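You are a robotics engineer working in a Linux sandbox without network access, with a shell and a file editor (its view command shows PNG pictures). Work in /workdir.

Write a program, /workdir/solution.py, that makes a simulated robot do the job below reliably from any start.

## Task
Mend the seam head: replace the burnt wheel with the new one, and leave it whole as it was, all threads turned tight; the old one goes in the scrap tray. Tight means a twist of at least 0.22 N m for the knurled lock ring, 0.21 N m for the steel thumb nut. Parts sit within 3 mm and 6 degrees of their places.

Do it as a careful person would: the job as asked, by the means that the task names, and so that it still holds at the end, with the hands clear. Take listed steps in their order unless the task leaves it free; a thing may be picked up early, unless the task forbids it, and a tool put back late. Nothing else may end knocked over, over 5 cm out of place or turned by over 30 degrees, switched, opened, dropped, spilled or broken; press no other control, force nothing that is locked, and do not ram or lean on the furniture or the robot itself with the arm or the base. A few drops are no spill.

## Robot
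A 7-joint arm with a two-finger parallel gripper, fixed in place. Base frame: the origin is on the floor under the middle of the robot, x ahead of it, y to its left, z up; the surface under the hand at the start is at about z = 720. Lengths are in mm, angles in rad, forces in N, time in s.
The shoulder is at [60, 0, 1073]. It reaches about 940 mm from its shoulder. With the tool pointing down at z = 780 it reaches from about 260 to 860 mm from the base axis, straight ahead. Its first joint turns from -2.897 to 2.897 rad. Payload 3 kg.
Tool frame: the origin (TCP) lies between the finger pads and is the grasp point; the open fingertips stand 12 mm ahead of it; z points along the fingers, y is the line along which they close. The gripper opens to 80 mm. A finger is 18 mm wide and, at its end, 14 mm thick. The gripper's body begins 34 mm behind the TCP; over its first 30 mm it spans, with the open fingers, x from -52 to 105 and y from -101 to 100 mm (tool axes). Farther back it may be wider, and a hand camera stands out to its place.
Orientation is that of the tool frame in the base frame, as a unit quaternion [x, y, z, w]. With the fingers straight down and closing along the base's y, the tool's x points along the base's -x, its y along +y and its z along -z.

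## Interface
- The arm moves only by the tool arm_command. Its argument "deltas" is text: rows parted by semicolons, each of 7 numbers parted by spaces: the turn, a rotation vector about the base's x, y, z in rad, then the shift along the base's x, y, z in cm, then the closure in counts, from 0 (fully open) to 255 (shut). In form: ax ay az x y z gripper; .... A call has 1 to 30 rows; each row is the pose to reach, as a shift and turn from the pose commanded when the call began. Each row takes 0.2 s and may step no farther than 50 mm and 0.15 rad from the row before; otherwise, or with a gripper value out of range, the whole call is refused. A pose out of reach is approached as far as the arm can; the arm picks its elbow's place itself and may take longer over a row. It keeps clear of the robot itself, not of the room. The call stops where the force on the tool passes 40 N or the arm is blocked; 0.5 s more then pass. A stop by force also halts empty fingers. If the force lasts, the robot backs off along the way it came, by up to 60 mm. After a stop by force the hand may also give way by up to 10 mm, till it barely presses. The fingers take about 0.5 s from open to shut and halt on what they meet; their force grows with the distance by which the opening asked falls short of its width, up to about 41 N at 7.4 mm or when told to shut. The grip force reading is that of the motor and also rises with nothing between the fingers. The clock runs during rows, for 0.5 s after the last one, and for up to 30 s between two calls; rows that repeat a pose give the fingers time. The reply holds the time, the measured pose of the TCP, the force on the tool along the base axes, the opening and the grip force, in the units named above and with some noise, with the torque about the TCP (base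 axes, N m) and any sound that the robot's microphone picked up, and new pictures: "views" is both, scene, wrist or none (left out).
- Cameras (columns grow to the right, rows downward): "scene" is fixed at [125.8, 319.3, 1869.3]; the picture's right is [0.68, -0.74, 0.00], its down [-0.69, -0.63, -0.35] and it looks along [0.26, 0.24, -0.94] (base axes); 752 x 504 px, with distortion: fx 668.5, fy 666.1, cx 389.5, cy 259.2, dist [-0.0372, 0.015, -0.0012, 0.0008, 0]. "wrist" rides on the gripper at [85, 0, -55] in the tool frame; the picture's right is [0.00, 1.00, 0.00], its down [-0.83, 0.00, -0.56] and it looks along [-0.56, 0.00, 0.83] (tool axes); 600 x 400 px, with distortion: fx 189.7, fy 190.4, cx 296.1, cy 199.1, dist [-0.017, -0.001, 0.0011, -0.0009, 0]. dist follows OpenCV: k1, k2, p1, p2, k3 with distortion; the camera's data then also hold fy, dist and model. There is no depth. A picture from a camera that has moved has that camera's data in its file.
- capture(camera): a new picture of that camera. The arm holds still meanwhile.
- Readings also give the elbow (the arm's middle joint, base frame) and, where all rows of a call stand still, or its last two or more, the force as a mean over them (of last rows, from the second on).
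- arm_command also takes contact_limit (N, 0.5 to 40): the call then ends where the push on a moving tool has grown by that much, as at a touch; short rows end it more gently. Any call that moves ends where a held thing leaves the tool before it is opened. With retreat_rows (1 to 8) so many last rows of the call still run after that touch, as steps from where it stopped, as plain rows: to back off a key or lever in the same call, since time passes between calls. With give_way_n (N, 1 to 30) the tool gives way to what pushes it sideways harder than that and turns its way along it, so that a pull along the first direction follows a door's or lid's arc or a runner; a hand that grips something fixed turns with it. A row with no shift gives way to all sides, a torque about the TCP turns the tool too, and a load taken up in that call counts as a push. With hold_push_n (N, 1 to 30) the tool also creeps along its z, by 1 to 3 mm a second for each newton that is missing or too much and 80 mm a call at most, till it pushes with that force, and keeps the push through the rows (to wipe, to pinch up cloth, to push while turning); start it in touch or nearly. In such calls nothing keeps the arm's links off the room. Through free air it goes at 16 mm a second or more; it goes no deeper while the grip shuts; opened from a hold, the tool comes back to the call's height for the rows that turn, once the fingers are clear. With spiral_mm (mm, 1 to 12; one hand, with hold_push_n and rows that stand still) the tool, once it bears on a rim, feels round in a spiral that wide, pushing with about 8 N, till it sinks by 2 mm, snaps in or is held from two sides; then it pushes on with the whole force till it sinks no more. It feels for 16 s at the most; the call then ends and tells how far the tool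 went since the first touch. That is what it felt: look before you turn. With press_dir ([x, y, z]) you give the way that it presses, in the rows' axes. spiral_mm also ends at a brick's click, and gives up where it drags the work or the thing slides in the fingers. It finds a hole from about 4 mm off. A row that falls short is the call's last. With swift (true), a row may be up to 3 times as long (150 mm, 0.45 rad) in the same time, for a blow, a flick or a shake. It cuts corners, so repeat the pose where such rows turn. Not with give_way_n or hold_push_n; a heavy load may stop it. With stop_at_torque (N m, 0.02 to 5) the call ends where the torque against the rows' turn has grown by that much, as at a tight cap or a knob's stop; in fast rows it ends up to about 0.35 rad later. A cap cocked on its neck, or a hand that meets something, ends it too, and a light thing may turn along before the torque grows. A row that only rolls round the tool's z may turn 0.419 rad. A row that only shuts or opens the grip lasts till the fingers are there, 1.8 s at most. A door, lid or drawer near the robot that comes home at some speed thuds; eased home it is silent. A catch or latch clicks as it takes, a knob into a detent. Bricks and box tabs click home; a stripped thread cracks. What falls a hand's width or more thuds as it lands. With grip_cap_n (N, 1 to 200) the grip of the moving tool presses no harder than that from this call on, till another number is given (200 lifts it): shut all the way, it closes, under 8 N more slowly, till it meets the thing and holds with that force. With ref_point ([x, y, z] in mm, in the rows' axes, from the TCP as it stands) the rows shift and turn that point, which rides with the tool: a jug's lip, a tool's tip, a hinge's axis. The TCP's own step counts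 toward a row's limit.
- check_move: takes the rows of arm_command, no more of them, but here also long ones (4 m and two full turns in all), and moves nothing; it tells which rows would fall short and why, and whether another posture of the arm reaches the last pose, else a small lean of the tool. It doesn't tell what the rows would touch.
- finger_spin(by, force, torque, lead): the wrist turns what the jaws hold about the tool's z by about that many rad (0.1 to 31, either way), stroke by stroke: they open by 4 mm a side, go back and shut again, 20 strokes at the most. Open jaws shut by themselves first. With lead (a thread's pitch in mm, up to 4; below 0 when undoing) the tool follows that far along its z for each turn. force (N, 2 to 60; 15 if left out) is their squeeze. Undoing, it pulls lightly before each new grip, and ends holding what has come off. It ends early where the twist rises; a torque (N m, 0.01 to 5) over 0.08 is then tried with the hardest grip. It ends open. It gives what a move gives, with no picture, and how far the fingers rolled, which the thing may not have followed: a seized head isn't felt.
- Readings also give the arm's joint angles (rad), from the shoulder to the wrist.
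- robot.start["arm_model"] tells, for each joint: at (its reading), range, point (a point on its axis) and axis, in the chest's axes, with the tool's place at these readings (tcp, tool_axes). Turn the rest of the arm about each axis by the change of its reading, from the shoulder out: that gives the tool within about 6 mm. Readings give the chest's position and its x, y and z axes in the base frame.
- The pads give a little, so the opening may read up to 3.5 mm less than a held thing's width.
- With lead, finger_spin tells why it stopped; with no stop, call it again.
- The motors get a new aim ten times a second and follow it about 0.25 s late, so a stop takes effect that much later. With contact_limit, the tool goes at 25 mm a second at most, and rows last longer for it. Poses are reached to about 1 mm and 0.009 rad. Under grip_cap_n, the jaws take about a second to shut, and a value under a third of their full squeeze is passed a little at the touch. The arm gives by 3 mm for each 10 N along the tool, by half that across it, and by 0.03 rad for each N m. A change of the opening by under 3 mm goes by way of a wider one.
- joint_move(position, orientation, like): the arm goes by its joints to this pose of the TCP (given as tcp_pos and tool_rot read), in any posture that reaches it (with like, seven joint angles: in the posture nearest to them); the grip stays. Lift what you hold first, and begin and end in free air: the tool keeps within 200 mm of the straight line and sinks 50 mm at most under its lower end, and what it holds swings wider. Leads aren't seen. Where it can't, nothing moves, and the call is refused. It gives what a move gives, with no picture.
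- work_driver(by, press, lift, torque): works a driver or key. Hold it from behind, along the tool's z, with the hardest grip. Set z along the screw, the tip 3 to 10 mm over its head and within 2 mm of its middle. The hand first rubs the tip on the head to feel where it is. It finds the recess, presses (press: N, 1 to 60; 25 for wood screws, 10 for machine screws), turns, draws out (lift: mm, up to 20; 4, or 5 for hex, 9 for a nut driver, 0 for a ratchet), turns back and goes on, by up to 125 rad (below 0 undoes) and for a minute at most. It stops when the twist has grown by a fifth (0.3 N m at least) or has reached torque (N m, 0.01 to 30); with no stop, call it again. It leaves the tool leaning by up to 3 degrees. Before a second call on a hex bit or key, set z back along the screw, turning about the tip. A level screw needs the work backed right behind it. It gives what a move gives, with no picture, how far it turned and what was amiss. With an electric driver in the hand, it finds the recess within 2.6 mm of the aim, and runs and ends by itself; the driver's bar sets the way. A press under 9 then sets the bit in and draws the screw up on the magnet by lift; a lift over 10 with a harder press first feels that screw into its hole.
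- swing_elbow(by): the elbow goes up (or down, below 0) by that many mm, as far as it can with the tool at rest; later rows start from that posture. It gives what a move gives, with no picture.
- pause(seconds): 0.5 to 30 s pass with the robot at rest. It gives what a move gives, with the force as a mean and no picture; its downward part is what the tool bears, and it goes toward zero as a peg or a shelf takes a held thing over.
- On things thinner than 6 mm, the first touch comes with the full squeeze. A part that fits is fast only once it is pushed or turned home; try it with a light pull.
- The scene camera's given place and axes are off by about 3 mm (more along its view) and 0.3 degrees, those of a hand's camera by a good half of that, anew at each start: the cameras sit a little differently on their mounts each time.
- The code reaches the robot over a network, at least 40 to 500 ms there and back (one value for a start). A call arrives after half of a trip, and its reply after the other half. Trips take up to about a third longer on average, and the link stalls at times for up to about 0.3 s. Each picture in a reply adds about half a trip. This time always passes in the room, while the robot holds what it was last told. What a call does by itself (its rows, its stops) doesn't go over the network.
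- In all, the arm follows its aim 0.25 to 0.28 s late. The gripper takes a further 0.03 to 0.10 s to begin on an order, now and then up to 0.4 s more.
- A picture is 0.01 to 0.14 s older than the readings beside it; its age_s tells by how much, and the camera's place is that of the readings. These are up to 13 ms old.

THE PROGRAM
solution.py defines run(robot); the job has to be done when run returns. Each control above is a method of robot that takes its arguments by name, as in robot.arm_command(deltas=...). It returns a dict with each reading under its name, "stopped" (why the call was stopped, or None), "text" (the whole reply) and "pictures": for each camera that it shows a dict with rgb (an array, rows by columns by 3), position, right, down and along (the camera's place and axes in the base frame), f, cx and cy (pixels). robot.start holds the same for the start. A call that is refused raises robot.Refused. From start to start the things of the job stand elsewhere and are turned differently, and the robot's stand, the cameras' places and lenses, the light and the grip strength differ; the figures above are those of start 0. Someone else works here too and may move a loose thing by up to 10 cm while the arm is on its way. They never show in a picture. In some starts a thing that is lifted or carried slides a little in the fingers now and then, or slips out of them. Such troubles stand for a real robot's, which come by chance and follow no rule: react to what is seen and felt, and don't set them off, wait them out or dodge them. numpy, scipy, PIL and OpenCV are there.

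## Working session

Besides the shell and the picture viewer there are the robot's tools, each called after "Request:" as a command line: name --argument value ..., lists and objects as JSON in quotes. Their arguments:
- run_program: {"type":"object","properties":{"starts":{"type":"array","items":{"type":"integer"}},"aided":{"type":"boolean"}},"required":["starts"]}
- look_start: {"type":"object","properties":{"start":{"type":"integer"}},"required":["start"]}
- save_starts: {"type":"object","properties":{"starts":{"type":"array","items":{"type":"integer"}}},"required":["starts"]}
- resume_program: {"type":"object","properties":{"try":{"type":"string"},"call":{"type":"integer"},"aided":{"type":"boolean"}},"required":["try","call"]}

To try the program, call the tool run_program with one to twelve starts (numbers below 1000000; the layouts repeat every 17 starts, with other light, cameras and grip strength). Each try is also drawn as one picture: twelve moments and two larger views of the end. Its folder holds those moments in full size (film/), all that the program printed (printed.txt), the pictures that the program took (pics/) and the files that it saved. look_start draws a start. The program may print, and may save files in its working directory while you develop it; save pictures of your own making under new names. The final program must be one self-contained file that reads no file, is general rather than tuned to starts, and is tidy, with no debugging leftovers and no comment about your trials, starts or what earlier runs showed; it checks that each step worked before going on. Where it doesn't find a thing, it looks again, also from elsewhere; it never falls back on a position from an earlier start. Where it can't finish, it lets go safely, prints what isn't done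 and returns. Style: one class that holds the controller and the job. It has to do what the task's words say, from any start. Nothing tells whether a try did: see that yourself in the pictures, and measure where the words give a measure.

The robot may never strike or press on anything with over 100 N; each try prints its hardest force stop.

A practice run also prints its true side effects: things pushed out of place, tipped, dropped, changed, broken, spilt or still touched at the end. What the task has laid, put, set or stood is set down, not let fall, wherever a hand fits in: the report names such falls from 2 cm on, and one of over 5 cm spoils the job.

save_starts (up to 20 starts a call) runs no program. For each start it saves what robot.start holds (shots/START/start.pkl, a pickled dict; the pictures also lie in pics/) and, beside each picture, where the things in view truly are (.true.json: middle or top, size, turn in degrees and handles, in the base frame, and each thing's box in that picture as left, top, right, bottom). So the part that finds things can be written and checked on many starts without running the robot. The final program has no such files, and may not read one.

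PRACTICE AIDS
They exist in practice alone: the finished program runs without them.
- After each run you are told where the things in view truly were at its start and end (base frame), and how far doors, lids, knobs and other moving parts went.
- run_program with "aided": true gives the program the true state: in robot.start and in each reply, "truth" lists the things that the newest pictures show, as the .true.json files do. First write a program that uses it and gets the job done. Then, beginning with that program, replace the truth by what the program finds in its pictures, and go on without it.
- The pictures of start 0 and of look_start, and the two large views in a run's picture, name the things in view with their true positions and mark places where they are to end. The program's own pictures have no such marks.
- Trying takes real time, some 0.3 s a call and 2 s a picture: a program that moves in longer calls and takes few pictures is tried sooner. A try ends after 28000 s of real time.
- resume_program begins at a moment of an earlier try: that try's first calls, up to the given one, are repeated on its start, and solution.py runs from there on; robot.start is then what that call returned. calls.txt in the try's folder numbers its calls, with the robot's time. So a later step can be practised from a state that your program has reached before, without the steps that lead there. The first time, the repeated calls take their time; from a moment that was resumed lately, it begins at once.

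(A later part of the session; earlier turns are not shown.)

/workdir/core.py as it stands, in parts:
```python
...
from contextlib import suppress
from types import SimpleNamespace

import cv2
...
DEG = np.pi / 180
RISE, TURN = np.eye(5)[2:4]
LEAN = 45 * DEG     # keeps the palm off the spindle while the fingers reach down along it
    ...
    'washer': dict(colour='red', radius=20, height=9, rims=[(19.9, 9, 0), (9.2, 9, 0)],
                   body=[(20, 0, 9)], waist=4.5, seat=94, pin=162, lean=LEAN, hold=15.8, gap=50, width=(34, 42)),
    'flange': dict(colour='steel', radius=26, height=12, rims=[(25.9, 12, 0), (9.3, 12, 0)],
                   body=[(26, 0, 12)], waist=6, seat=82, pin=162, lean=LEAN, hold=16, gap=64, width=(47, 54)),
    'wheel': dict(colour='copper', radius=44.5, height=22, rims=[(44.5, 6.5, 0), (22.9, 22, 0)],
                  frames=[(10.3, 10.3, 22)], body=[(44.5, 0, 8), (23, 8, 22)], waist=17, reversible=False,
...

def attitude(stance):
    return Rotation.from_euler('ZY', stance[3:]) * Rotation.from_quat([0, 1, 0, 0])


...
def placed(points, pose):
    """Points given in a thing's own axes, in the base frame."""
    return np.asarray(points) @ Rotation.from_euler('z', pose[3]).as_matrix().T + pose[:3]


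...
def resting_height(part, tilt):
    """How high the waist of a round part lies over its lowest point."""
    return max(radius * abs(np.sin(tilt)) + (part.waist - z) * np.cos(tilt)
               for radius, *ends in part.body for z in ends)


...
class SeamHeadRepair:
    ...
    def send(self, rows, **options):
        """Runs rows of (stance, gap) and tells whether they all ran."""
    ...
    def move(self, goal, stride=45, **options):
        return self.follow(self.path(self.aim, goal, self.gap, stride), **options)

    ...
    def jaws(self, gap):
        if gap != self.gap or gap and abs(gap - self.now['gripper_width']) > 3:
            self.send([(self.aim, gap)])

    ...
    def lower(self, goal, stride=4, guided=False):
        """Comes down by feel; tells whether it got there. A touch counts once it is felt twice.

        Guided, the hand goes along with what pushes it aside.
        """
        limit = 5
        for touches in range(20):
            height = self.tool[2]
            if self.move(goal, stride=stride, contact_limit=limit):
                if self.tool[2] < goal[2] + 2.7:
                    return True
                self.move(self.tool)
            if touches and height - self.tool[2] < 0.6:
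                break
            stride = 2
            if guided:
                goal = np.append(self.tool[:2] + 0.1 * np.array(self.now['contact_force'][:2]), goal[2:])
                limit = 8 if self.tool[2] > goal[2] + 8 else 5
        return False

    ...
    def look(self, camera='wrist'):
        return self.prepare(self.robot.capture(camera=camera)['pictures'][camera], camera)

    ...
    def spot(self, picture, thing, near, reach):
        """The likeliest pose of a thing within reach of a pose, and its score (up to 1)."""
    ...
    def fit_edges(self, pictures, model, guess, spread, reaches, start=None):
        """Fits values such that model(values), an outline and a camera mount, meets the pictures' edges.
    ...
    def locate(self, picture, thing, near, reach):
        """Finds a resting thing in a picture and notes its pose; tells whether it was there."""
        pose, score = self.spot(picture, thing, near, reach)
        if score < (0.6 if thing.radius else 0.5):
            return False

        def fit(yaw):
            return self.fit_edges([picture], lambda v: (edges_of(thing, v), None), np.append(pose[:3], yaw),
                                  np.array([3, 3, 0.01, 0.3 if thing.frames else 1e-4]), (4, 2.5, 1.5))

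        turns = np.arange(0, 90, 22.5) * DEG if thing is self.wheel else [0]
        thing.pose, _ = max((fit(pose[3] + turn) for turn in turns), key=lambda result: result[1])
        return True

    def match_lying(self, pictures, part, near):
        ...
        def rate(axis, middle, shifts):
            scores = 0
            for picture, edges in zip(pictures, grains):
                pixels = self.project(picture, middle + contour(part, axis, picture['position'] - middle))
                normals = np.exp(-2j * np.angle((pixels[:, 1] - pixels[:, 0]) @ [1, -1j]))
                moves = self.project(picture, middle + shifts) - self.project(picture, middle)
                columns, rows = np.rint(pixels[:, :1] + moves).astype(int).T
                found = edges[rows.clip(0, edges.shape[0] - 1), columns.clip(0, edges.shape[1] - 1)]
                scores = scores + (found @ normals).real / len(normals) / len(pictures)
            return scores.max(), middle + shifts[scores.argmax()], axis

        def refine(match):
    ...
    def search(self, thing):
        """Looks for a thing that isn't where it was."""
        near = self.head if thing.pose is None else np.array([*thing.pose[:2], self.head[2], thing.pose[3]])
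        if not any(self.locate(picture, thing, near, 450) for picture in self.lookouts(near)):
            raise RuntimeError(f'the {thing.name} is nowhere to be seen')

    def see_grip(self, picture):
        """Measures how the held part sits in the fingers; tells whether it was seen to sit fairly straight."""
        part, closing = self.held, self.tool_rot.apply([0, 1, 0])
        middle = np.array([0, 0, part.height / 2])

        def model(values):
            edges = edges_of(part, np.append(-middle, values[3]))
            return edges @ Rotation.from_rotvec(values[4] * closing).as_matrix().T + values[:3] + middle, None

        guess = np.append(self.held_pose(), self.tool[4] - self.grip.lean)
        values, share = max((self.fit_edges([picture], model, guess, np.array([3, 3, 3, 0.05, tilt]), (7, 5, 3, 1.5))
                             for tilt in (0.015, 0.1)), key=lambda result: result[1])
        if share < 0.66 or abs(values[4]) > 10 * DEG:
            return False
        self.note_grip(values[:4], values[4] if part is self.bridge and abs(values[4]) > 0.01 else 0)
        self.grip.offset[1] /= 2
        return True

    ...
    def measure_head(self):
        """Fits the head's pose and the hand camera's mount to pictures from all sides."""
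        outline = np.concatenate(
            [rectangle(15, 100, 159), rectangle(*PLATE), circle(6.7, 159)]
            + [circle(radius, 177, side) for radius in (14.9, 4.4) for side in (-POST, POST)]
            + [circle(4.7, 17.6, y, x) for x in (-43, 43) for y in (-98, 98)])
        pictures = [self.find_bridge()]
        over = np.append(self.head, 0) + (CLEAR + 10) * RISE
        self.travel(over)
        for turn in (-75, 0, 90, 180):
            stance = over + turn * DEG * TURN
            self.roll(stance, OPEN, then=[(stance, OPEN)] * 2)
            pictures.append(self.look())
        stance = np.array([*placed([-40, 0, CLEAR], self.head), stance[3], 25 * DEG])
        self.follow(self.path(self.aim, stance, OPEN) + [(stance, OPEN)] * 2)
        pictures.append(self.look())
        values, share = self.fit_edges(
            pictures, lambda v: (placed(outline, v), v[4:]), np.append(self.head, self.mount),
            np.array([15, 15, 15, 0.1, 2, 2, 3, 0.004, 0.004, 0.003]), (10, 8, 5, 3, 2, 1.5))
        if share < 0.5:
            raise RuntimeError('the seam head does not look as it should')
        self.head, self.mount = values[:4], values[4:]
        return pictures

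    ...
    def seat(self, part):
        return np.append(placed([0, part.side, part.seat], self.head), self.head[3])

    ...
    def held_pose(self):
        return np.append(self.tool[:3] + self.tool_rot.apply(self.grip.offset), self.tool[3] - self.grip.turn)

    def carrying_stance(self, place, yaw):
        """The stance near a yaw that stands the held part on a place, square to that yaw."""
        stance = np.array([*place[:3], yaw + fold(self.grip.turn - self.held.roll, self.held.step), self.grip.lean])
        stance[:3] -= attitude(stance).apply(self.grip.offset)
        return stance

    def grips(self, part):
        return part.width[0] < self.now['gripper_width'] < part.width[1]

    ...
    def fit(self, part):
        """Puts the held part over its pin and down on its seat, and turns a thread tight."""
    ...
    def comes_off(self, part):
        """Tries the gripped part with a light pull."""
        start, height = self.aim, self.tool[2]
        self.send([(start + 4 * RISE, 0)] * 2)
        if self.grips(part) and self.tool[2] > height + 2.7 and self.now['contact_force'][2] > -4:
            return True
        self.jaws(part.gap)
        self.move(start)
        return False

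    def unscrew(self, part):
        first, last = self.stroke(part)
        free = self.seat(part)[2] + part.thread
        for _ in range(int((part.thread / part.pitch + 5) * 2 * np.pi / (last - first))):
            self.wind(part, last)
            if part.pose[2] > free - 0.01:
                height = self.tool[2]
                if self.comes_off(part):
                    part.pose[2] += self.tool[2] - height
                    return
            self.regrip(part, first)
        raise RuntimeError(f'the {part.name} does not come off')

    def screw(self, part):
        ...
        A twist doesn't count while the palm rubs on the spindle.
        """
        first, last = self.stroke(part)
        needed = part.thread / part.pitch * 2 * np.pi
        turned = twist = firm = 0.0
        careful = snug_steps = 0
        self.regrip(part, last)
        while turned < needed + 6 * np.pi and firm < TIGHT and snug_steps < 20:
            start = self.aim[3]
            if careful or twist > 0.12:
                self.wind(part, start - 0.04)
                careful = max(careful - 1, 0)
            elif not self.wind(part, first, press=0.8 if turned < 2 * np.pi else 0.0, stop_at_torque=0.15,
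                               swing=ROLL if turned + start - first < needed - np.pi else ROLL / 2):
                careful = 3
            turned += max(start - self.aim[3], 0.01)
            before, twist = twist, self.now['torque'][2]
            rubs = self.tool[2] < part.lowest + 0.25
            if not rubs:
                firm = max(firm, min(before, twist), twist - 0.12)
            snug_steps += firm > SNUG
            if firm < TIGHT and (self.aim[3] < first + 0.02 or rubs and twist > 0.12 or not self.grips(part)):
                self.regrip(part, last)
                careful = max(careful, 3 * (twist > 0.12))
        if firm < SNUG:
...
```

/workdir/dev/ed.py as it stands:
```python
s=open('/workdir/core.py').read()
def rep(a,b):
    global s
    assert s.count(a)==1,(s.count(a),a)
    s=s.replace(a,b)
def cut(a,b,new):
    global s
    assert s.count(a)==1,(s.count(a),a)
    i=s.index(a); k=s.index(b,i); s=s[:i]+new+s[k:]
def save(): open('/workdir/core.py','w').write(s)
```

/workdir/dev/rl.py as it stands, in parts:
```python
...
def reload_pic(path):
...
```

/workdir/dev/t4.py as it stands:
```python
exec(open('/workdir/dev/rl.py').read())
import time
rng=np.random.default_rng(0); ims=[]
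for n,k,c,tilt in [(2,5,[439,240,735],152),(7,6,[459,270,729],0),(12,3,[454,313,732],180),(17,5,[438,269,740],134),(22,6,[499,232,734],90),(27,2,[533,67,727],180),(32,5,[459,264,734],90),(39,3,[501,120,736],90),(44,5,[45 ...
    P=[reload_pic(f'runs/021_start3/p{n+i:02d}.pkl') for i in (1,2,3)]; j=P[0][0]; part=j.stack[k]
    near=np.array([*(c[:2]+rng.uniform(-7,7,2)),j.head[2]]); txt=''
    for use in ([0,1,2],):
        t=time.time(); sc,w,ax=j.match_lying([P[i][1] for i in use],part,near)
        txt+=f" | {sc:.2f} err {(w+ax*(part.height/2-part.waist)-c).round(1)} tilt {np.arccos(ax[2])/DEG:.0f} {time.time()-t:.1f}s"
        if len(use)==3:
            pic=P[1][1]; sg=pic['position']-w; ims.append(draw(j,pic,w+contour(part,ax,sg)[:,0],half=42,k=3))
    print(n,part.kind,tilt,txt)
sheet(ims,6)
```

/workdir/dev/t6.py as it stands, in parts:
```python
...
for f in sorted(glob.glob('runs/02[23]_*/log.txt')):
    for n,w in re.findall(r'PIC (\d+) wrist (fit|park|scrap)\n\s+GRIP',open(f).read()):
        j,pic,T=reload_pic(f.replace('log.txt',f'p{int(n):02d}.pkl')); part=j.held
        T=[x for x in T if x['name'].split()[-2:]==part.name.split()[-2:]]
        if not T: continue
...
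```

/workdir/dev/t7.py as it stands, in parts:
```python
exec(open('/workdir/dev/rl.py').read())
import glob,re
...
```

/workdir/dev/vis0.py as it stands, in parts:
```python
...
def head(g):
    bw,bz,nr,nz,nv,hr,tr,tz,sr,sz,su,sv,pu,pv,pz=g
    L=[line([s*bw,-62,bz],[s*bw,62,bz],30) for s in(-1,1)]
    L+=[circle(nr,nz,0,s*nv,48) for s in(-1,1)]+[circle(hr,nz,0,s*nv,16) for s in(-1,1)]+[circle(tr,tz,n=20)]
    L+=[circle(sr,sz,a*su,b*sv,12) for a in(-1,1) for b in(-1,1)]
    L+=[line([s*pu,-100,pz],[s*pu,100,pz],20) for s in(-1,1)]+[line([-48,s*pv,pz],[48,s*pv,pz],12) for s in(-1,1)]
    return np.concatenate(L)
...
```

```bash
cd /workdir && cat > /tmp/e7.py <<'EOF'
exec(open('/workdir/dev/ed.py').read())
cut("        values, share = self.fit_edges(\n            pictures, lambda v: (placed(outline, v), v[4:])", "        if share < 0.5:", '''        spread = np.array([15, 15, 15, 0.1, 2, 2, 3, 0.004, 0.004, 0.003])
        guesses = [np.array([*placed([ahead, aside, 0], self.head), self.head[3], *self.mount])
                   for ahead, aside in ((5, 0), (-2, 0), (12, 0), (5, 8), (5, -8))]
        values, share = max((self.fit_edges(pictures, lambda v: (placed(outline, v), v[4:]), guess, spread,
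                                            (10, 8, 5, 3, 2, 1.5)) for guess in guesses), key=lambda fit: fit[1])
''')
rep('''            return scores.max(), middle + shifts[scores.argmax()], axis
''','''            afloat = (middle + shifts)[:, 2] - near[2] - resting_height(part, np.arccos(np.clip(axis[2], -1, 1)))
            scores *= (afloat > -2.5) & (afloat < 8)
            return scores.max(), middle + shifts[scores.argmax()], axis
''')
cut("        start, height = self.aim, self.tool[2]\n        self.send([(start + 4", "    def unscrew", '''        start = self.aim
        if self.move(start + 8 * RISE, stride=1.5, contact_limit=6) and self.now['contact_force'][2] > -5:
            if self.grips(part):
                return True
        self.lower(start)
        self.jaws(part.gap)
        return False

''')
save()
EOF
python /tmp/e7.py; python dev/t4.py | cut -c1-100; grep -B12 "!!! Try.*\(did not go\|not seem\)" runs/024_start10/log.txt | grep -v "spot\|PIC"| sed 's/  */ /g; s/stopped in row/ST/; s/: the force on the tool.*//' | cut -c1-200
```

```text
2 nut 152  | 0.77 err [-1.1  0.3  1.5] tilt 154 6.8s
7 nut 0  | 0.91 err [-0.4  0.4 -0.1] tilt 2 6.6s
12 swivel 180  | 0.85 err [-1.1  0.8  0.5] tilt 5 5.8s
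17 nut 134  | 0.75 err [-0.8  0.2  1.1] tilt 138 7.0s
22 nut 90  | 0.55 err [-1.3  0.1  1.5] tilt 85 6.5s
27 ring 180  | 0.83 err [-1.1  0.5  0.2] tilt 1 4.6s
32 nut 90  | 0.52 err [0.5 0.6 0.5] tilt 90 6.3s
39 swivel 90  | 0.54 err [-0.8 -0.5  1.5] tilt 88 5.2s
44 nut 90  | 0.59 err [-0.4  0.  -0.5] tilt 90 6.3s
49 ring 90  | 0.66 err [-0.8 -0.6  0.5] tilt 92 4.4s
54 swivel 90  | 0.51 err [-0.1 -0.3  0. ] tilt 94 5.2s
59 washer 0  | 0.96 err [-0.6 -0.4  1.5] tilt 2 3.7s
64 flange 90  | 0.67 err [-0.4 -0.6  1.5] tilt 90 4.4s
39 nut -1  | 0.39 err [-4.1 -4.   2.5] tilt 92 6.8s
44 swivel -1  | 0.00 err [-3.9 -2.4 -0.5] tilt 14 5.6s
12 nut -1  | 0.30 err [-0.8  2.1  1.4] tilt 11 6.6s
59 ring -1  | 0.74 err [-0.1 -1.4  2.5] tilt 0 3.9s
7 nut -1  | 0.09 err [-2.5 -1.2  6. ] tilt 169 5.8s
456 661.8 pick_up/lift [413.9 278.9 756. 134.7 45. ] e [-1.2 0.3 0.6 -0.1 -0. ] F [0.0, 0.5, -5.4] Tz 0.01 w 45.2 34.0
458 668.8 fit/travel/skim [458.1 599.7 931. 224.2 45.1] e [ 0. -0.4 0.1 -0.5 0.1] F [0.1, 0.3, -5.2] Tz -0.04 w 45.2 33.8 q [0.869, 0.56, 0.017, 1.799, -1.6, 0.077, -1.47]
459 669.6 fit/travel/skim [458.8 599.9 927.5 224.2 45.1] e [ 0.7 -0.2 -0.4 -0.5 0.1] F [0.7, 0.8, -5.9] Tz 0.0 w 45.2 33.6 q [0.871, 0.569, 0.014, 1.792, -1.616, 0.077, -1.452]
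 GRIP new wheel True 0.99 [-15.82 -0.22 20.03] 89.5 45.1 err [0.7 0.29 1.15] yaw -0.3 tilt 0
461 671.1 fit [458.2 599.7 915.4 223.7 45. ] e [ 0.4 0.2 -0.8 -0.6 -0.1] F [0.3, -0.2, -6.2] Tz -0.02 w 45.2 34.2
 SLIDE 462 new wheel [-13.22 0.5 16.62] tilt 1 yaw -46.0
462 677.7 fit/lower [458. 599.6 826.1 223.8 45. ] e [ 0.2 0.1 -0.1 -0.5 -0.1] F [-0.3, 0.0, -5.9] Tz -0.01 w 45.1 34.0
463 679.2 fit/lower [458.5 599. 818.6 223.7 45. ] e [ 0.7 -0.5 16.4 -0.6 -0.1] F [-1.9, -1.4, -4.6] Tz 0.01 w 45.1 33.7 ST 5
464 681.1 fit/lower [457.9 599. 812.1 223.9 45.5] e [-0.4 0.1 9.9 -0.5 0.4] F [-1.1, -1.5, -3.8] Tz 0.0 w 45.1 33.2 ST 7
465 682.4 fit/lower [457.5 599.1 812.5 224.3 45.3] e [-0.3 0.2 10.3 -0. 0.1] F [0.5, -1.3, -4.3] Tz 0.01 w 45.1 34.1 ST 4
466 699.6 fit [457.8 598.4 812.1 223.7 45.9] e [ 0.3 -0.7 -0.4 -0.6 0.7] F [1.6, 7.3, 0.5] Tz 0.03 w 45.1 34.2 the tool went since the first touch: [0.0, -1.0, -0.3]
!!! Trying again: the new wheel did not go over its pin.
--
511 761.9 pick_up/travel [159.5 679.4 786.4 149. 44.8] e [-2.3 5. -0.5 -0.3 -0.2] F [0.0, 0.6, 1.0] Tz -0.01 w 80.2 0.1 q [1.494, 1.127, 0.176, 1.073, -0.792, 1.51, -0.709]
 LOCATE clamp flange True [163.34 673.89 720.9 -0.8 ] err [-0.66 0.89 0.9 ] yaw -0.7 tilt 0
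513 763.0 pick_up/close_on/jaws [159.4 679.2 786.3 149.1 44.7] e [-2.4 4.8 -0.6 -0.2 -0.3] F [-0.4, 0.9, 0.7] Tz -0.04 w 64.0 0.1
514 766.2 pick_up/close_on/lower [161.6 675.5 736. 149.1 44.7] e [-0. 0.6 -0.9 -0.2 -0.3] F [0.0, 0.0, -1.2] Tz -0.02 w 64.0 0.2
515 767.7 pick_up/close_on/jaws [161.5 675.5 736. 149.2 44.6] e [-0.1 0.6 -0.9 -0.1 -0.4] F [-0.4, -0.5, 0.5] Tz -0.03 w 47.7 34.0
 HELD 516 clamp flange [-1.88 0.38 12.64] tilt 0 yaw -144.0
516 768.8 pick_up/lift [160.7 675.2 746.3 149.1 44.8] e [-0.9 0.3 -0.6 -0.2 -0.2] F [0.3, -0.1, -2.0] Tz 0.03 w 47.7 34.2
518 775.3 fit/travel/skim [458.3 602.1 917.2 224.3 44.4] e [ 0.2 2. -0.8 -0.4 -0.2] F [-0.2, -0.1, -1.3] Tz -0.01 w 47.7 34.4 q [0.908, 0.592, -0.026, 1.78, -1.583, 0.063, -1.47]
 GRIP clamp flange False 0.26 [-8.9 0. 12.44] 194.9 44.6 err [-4.07 -3.21 1.09] yaw 8.4 tilt 0
!!! Trying again: the clamp flange does not seem to sit straight in the fingers.
```

```bash
cd /workdir && python - <<'EOF'
import re,glob,numpy as np,collections
R=collections.defaultdict(list)
for f in sorted(glob.glob('runs/02[0234]_*/log.txt')):
    L=open(f).read().split('\n')
    for i,l in enumerate(L):
        m=re.match(r'\s+HELD \d+ (clamp flange|fibre washer|new wheel|burnt wheel) \[(.*?)\]',l)
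        if m:
            o=[float(x) for x in m.group(2).split()]; p=L[i+1]
            st=[float(x) for x in re.search(r'\[(.*?)\]',p).group(1).split()]
            if st[4]<40: continue
            w=float(re.search(r' w (\S+)',p).group(1))
            R[m.group(1)+(' table' if 'pick_up' in p else ' pin')].append((round((o[0]+o[2])*.707,1),round((o[2]-o[0])*.707,1),w))
for k in sorted(R): print(k,sorted(R[k]))
EOF
python - <<'EOF'
import cv2,numpy as np,re
t=open('/workdir/runs/024_start10/log.txt').read()
n=int(re.search(r'PIC (\d+) wrist fit\n\s+GRIP clamp flange False',t).group(1)); m=int(re.search(r'PIC (\d+) wrist fit\n\s+GRIP clamp flange True',t).group(1))
ims=[cv2.resize(cv2.imread(f'/workdir/runs/024_start10/p{k:02d}.png')[170:350,190:410],None,fx=2.6,fy=2.6,interpolation=cv2.INTER_CUBIC) for k in (n,m)]
cv2.imwrite('/tmp/m.png',np.hstack(ims))
EOF
```

```text
Traceback (most recent call last):
  File "<stdin>", line 9, in <module>
AttributeError: 'NoneType' object has no attribute 'group'
```

View /tmp/m.png

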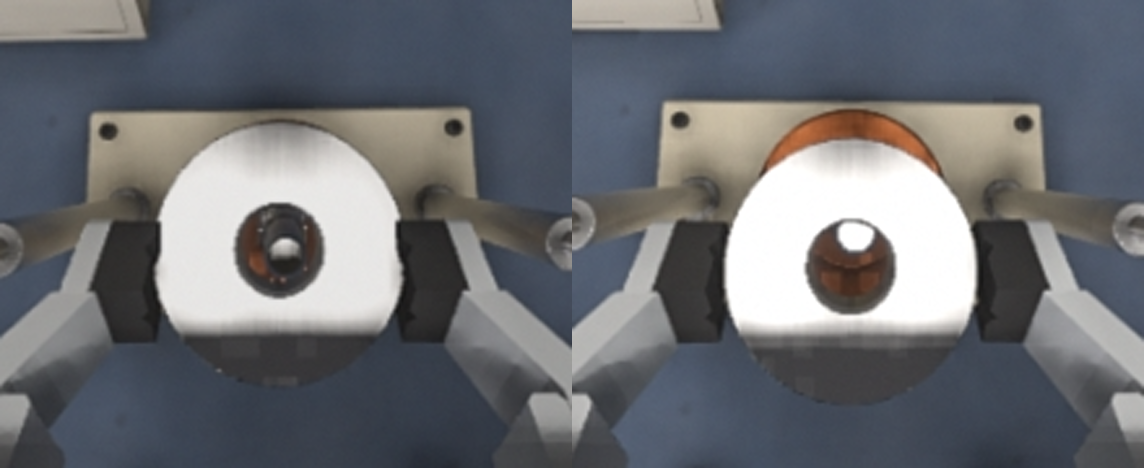

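```bash
cd /workdir && cat > dev/held.py <<'EOF'
import re,glob,sys,numpy as np,collections
R=collections.defaultdict(list)
for f in sorted(glob.glob(f'runs/{sys.argv[1]}_*/log.txt')):
    L=open(f).read().split('\n')
    for i,l in enumerate(L):
        m=re.match(r'\s+HELD \d+ (clamp flange|fibre washer|new wheel|burnt wheel) \[(.*?)\]',l)
        if m:
            o=[float(x) for x in m.group(2).split()]; p=next(x for x in L[i+1:] if x[:1].isdigit())
            st=[float(x) for x in re.search(r'\[(.*?)\]',p).group(1).split()]
            if st[4]<40: continue
            w=float(re.search(r' w (\S+)',p).group(1))
            R[m.group(1)+(' table' if 'pick_up' in p else ' pin')].append((round((o[0]+o[2])*.707,1),round((o[2]-o[0])*.707,1),w))
for k in sorted(R): print(k,' '.join(f'{a}/{b}/{c}' for a,b,c in sorted(R[k])))
EOF
python dev/held.py '02[0234]'
```

```text
burnt wheel pin 0.5/15.1/45.4 0.8/13.8/45.3 0.8/14.0/45.2 0.9/13.9/45.1 1.2/16.0/45.6 1.3/15.1/45.3 1.6/13.8/45.2 1.7/14.7/45.3 1.8/13.9/45.4 1.9/14.1/45.2 2.2/14.4/45.4 2.2/14.7/45.2 2.3/12.9/45.2 2.4/14.6/45.1 2.6/14.9/45.1 2.7/14.7/45.3 2.9/13.1/45.2 3.0/15.0/45.2 3.2/14.9/45.3 3.4/14.2/45.2 4.2/13.9/45.3
clamp flange pin 0.4/10.7/51.7 0.6/12.3/51.3 1.5/10.7/51.6 1.9/10.2/51.4 1.9/11.4/51.3 2.0/9.4/51.6 2.0/11.4/51.5 2.1/10.8/51.4 2.3/10.3/51.7 2.3/10.6/51.6 2.4/11.5/51.6 2.6/9.8/51.9 2.7/9.8/51.7 2.8/11.2/51.6 2.8/11.3/51.3 2.8/12.1/51.2 3.0/9.4/51.6 3.0/9.8/51.5 3.0/11.4/51.6 3.1/11.0/51.5 3.5/11.0/51.5 3.5/11.1/51.7
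clamp flange table -2.0/11.9/48.9 -0.1/9.1/51.5 0.4/10.9/51.6 0.9/12.1/51.5 1.3/10.3/51.4 1.4/10.3/51.6 1.4/11.7/51.4 2.0/10.2/51.1 2.2/10.2/51.5 2.3/10.5/51.2 2.6/10.6/51.7 2.6/10.6/51.8 2.7/12.6/51.4 3.6/10.2/51.6 4.5/14.2/51.4 4.6/13.2/51.4 7.6/10.3/47.7
fibre washer pin 0.4/12.5/38.9 0.7/11.2/39.0 1.1/11.8/38.2 1.1/12.8/39.2 1.5/11.3/38.8 1.5/11.7/38.9 1.5/13.2/38.8 1.8/12.6/38.7 1.9/13.0/39.0 2.0/12.4/39.0 2.4/11.7/38.9 2.6/12.1/39.0 2.7/11.9/38.7 3.2/13.8/38.7 3.3/12.9/38.7 3.5/13.5/38.7 3.6/14.1/38.6
fibre washer table -0.3/12.0/38.5 1.0/12.8/38.5 1.1/12.4/39.0 1.2/13.0/39.0 1.3/11.1/36.2 1.7/11.1/38.7 2.1/11.9/38.6 2.3/12.6/38.7 2.5/11.7/38.7 2.6/11.2/38.9 2.6/11.4/38.7 2.7/11.7/38.9 2.9/11.0/36.2 3.4/13.9/38.9 3.6/11.7/39.0 4.3/13.5/36.1 4.8/10.4/38.9
new wheel table -1.6/15.0/45.6 1.3/13.3/45.2 1.5/14.4/45.6 2.1/14.6/45.6 2.2/19.7/45.4 2.5/14.8/45.3 2.6/14.7/45.2 2.6/15.1/45.1 2.7/14.3/45.1 2.8/14.1/45.4 2.9/14.8/45.0 3.0/13.9/45.0 3.0/14.5/45.2 3.1/14.8/45.1 3.2/13.1/45.5 4.7/12.4/45.0
```

```bash
cd /workdir && cat > /tmp/e8.py <<'EOF'
exec(open('/workdir/dev/ed.py').read())
rep("waist=4.5, seat=94, pin=162, lean=LEAN, hold=15.8", "waist=4.5, seat=94, pin=162,\n                   lean=LEAN, step=45 * DEG, hold=15.8")
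rep("waist=6, seat=82, pin=162, lean=LEAN, hold=16", "waist=6, seat=82, pin=162,\n                   lean=LEAN, step=45 * DEG, hold=16")
cut("        guess = np.append(self.held_pose(), self.tool[4] - self.grip.lean)", "        if share < 0.66", '''        def fit(pose, play):
            return self.fit_edges([picture], model, np.append(pose, self.tool[4] - self.grip.lean),
                                  np.array([3, 3, 3, 0.05, play]), (7, 5, 3, 1.5))

        poses = [self.held_pose()]
        if part.radius:
            found = [self.spot(picture, part, poses[0] - [0, 0, sunk, 0], 8) for sunk in (0, 3, 6)]
            poses.append(max(found, key=score_of)[0])
        values, share = max((fit(pose, play) for pose in poses for play in (0.015, 0.1)), key=score_of)
''')
rep("from types import SimpleNamespace\n", "from operator import itemgetter\nfrom types import SimpleNamespace\n")
rep("\n\ndef attitude(stance):", "\nscore_of = itemgetter(-1)\n\n\ndef attitude(stance):")
rep("key=lambda result: result[1])", "key=score_of)")
rep("key=lambda fit: fit[1])", "key=score_of)")
rep('''            height = self.tool[2]
            if height < goal[2] + 2.5:
''','''            height = self.tool[2]
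            if 2.5 < height - goal[2] < 12 and self.see_grip(self.look()):
                goal[2] = self.carrying_stance(rest, seat[3] + part.roll)[2]
            if height < goal[2] + 2.5:
''')
save()
EOF
python /tmp/e8.py; cat > dev/t8.py <<'EOF'
exec(open('/workdir/dev/rl.py').read())
import glob,re,collections,time
res=collections.defaultdict(list)
for f in sorted(glob.glob('runs/02[234]_*/log.txt')):
    for n,w in re.findall(r'PIC (\d+) wrist (fit|park|scrap)\n(?:\s+spot.*\n)*\s+GRIP',open(f).read()):
        j,pic,T=reload_pic(f.replace('log.txt',f'p{int(n):02d}.pkl')); part=j.held
        T=[x for x in T if x['name'].split()[-2:]==part.name.split()[-2:]]
        if not T: continue
        T=min(T,key=lambda x:norm(x['centre']-j.tool[:3])); t=time.time()
        ok=j.see_grip(pic); e=j.held_pose()[:3]+[0,0,part.height/2]-T['centre']
        res[part.name.split()[-1] if part.kind!='wheel' else part.name[:3]].append((ok,norm(e[:2]),e[2]-(j.head[2]-720),time.time()-t))
for k,v in res.items():
    v=np.array(v); print(k,len(v),'ok',v[:,0].sum(),'xy',np.percentile(v[:,1],[50,100]).round(1),'z',np.percentile(v[:,2],[0,50,100]).round(1),v[:,3].mean().round(2))
EOF
python dev/t8.py; grep -h "force on the tool passed" runs/024_start2/log.txt | sed 's/  */ /g' | cut -c1-250; grep -B8 -A3 "force on the tool passed" runs/024_start2/log.txt | sed 's/  */ /g' | cut -c1-150
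```

```text
nut 54 ok 54.0 xy [1.2 4.5] z [-2.7  0.1  1.6] 0.16
bridge 27 ok 27.0 xy [0.9 1.6] z [-0.5  0.1  0.7] 0.13
swivel 27 ok 26.0 xy [1.  3.2] z [-1.4 -0.1  1.1] 0.17
ring 28 ok 28.0 xy [0.8 2.8] z [-1.4 -0.3  0.6] 0.18
washer 26 ok 26.0 xy [0.7 1.7] z [-0.8 -0.3  0.8] 0.14
flange 26 ok 26.0 xy [0.8 1.6] z [-1.6 -0.8  0.1] 0.15
bur 35 ok 35.0 xy [0.5 1.7] z [-0.6  0.4  1.2] 0.26
new 18 ok 18.0 xy [0.7 1.3] z [-1.1  0.1  1.1] 0.3
148 344.9 take_off/unscrew/wind [649.9 -0.5 854.5 104.5 -0.1] e [ -0.4 -0.4 3.9 -53. -0.1] F [-0.1, 0.2, -0.5] Tz -0.06 w 11.8 33.9 stopped in row 7: the force on the tool passed its limit at 40 N (the readings are from after the stop); the commanded
140 330.4 ake_off/feel_spindle/lower [651.1 -0.6 847.6 22.3 0.2] e [ 0.5 -0.2 2.3 -0.2 0.2] F [-0.3, 0.7, -0.3] Tz 0.0 w 54.1 0.0 stopped in row 2: th
141 331.5 take_off/feel_spindle [651.1 -0.9 851.4 22.3 0.2] e [ 0. -0.3 0.8 -0. 0. ] F [0.2, -0.2, 0.2] Tz 0.01 w 54.1 0.1
142 332.6 e_off/pinch/close_on/lower [650.8 -0.6 848.8 22.8 -0.3] e [ 0.2 -0.2 0.2 0.3 -0.3] F [-0.3, -0.2, 1.8] Tz 0.0 w 54.1 0.1
143 334.4 ke_off/pinch/close_on/jaws [650.4 0.3 848.7 22.6 -0.3] e [-0.2 0.7 0.1 0.1 -0.3] F [0.4, 2.4, 0.5] Tz -0.06 w 40.2 33.5
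144 336.8 take_off/unscrew/wind [649.5 0.4 849.9 158. -0.2] e [-0.8 1.4 0.6 0.5 -0.2] F [-0.7, 3.1, 0.2] Tz 0.0 w 40.2 33.8
145 340.3 take_off/unscrew/regrip [650. -0. 852.2 22.8 -0.3] e [-0.3 0.1 0.8 -0.1 -0.3] F [1.5, -0.4, -0.1] Tz 0.01 w 54.2 0.0
146 341.4 egrip/pinch/close_on/lower [650.4 -0.3 850. 23.4 -0.2] e [ 0.1 -0.2 1.1 0.4 -0.2] F [0.5, -0.4, -0.4] Tz 0.01 w 54.2 0.1
147 342.7 regrip/pinch/close_on/jaws [650.3 -0.1 850. 23.3 -0.2] e [ 0. -0. 1.1 0.3 -0.2] F [-0.8, -0.1, -0.7] Tz -0.05 w 40.2 33.9
148 344.9 take_off/unscrew/wind [649.9 -0.5 854.5 104.5 -0.1] e [ -0.4 -0.4 3.9 -53. -0.1] F [-0.1, 0.2, -0.5] Tz -0.06 w 11.8 33.9 stopped in row 7: 
149 346.8 take_off/unscrew/regrip [650.8 -0.3 851.3 59.3 -0.3] e [ 0.5 -0.2 -0.3 -0.2 -0.3] F [-0.1, 0.0, -0.5] Tz 0.0 w 54.5 0.0
150 347.9 egrip/pinch/close_on/lower [649.6 -0.1 848.3 59.7 -0.4] e [-0.7 -0. -0.8 0.2 -0.4] F [0.2, -0.5, 0.3] Tz -0.03 w 54.5 0.1
151 349.1 regrip/pinch/close_on/jaws [649.6 -0.5 848.5 59.8 -0.4] e [-0.7 -0.4 -0.6 0.3 -0.4] F [0.3, 0.6, 0.8] Tz -0.05 w 40.3 33.9
```

```bash
cd /workdir && cat > /tmp/e9.py <<'EOF'
exec(open('/workdir/dev/ed.py').read())
cut("        def fit(pose, play):", "        if share < 0.66", '''        def fit(pose):
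            guess = np.append(pose, self.tool[4] - self.grip.lean)
            return max((self.fit_edges([picture], model, guess, np.array([3, 3, 3, 0.05, play]), (7, 5, 3, 1.5))
                        for play in (0.015, 0.1)), key=score_of)

        values, share = fit(self.held_pose())
        if share < 0.7 and part.radius:
            found = [self.spot(picture, part, self.held_pose() - [0, 0, sunk, 0], 8) for sunk in (0, 3, 6, 9)]
            values, share = max((values, share), fit(max(found, key=score_of)[0]), key=score_of)
''')
save()
EOF
python /tmp/e9.py; sed -i 's/^        res\[part/        if not ok or norm(e[:2])>2.2: print(f[5:16],n,w,part.name,ok,e.round(1),T["tilt"])\n        res[part/' dev/t8.py; python dev/t8.py
```

```text
022_start11 9 park left thumb nut True [-2.   2.   0.6] 0
022_start6/ 9 park left thumb nut True [-0.1  2.7 -0. ] 0
022_start6/ 12 park knurled lock ring True [0.7 2.5 0.7] 0
024_start0/ 9 park left thumb nut True [-2.6  1.6 -1. ] 0
024_start0/ 11 park water swivel False [-0.1 -0.2  1.5] 0
nut 54 ok 54.0 xy [1. 3.] z [-1.4  0.2  1.6] 0.07
bridge 27 ok 27.0 xy [0.9 1.6] z [-0.5  0.1  0.7] 0.13
swivel 27 ok 26.0 xy [1.  2.1] z [-0.9 -0.1  1.1] 0.08
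ring 28 ok 28.0 xy [0.9 2.6] z [-1.4 -0.3  0.6] 0.08
washer 26 ok 26.0 xy [0.7 1.7] z [-0.8 -0.2  0.8] 0.07
flange 26 ok 26.0 xy [0.8 1.6] z [-1.6 -0.8  0.1] 0.06
bur 35 ok 35.0 xy [0.5 1.7] z [-0.6  0.4  1.2] 0.1
new 18 ok 18.0 xy [0.7 1.3] z [-0.7  0.1  1.1] 0.12
```

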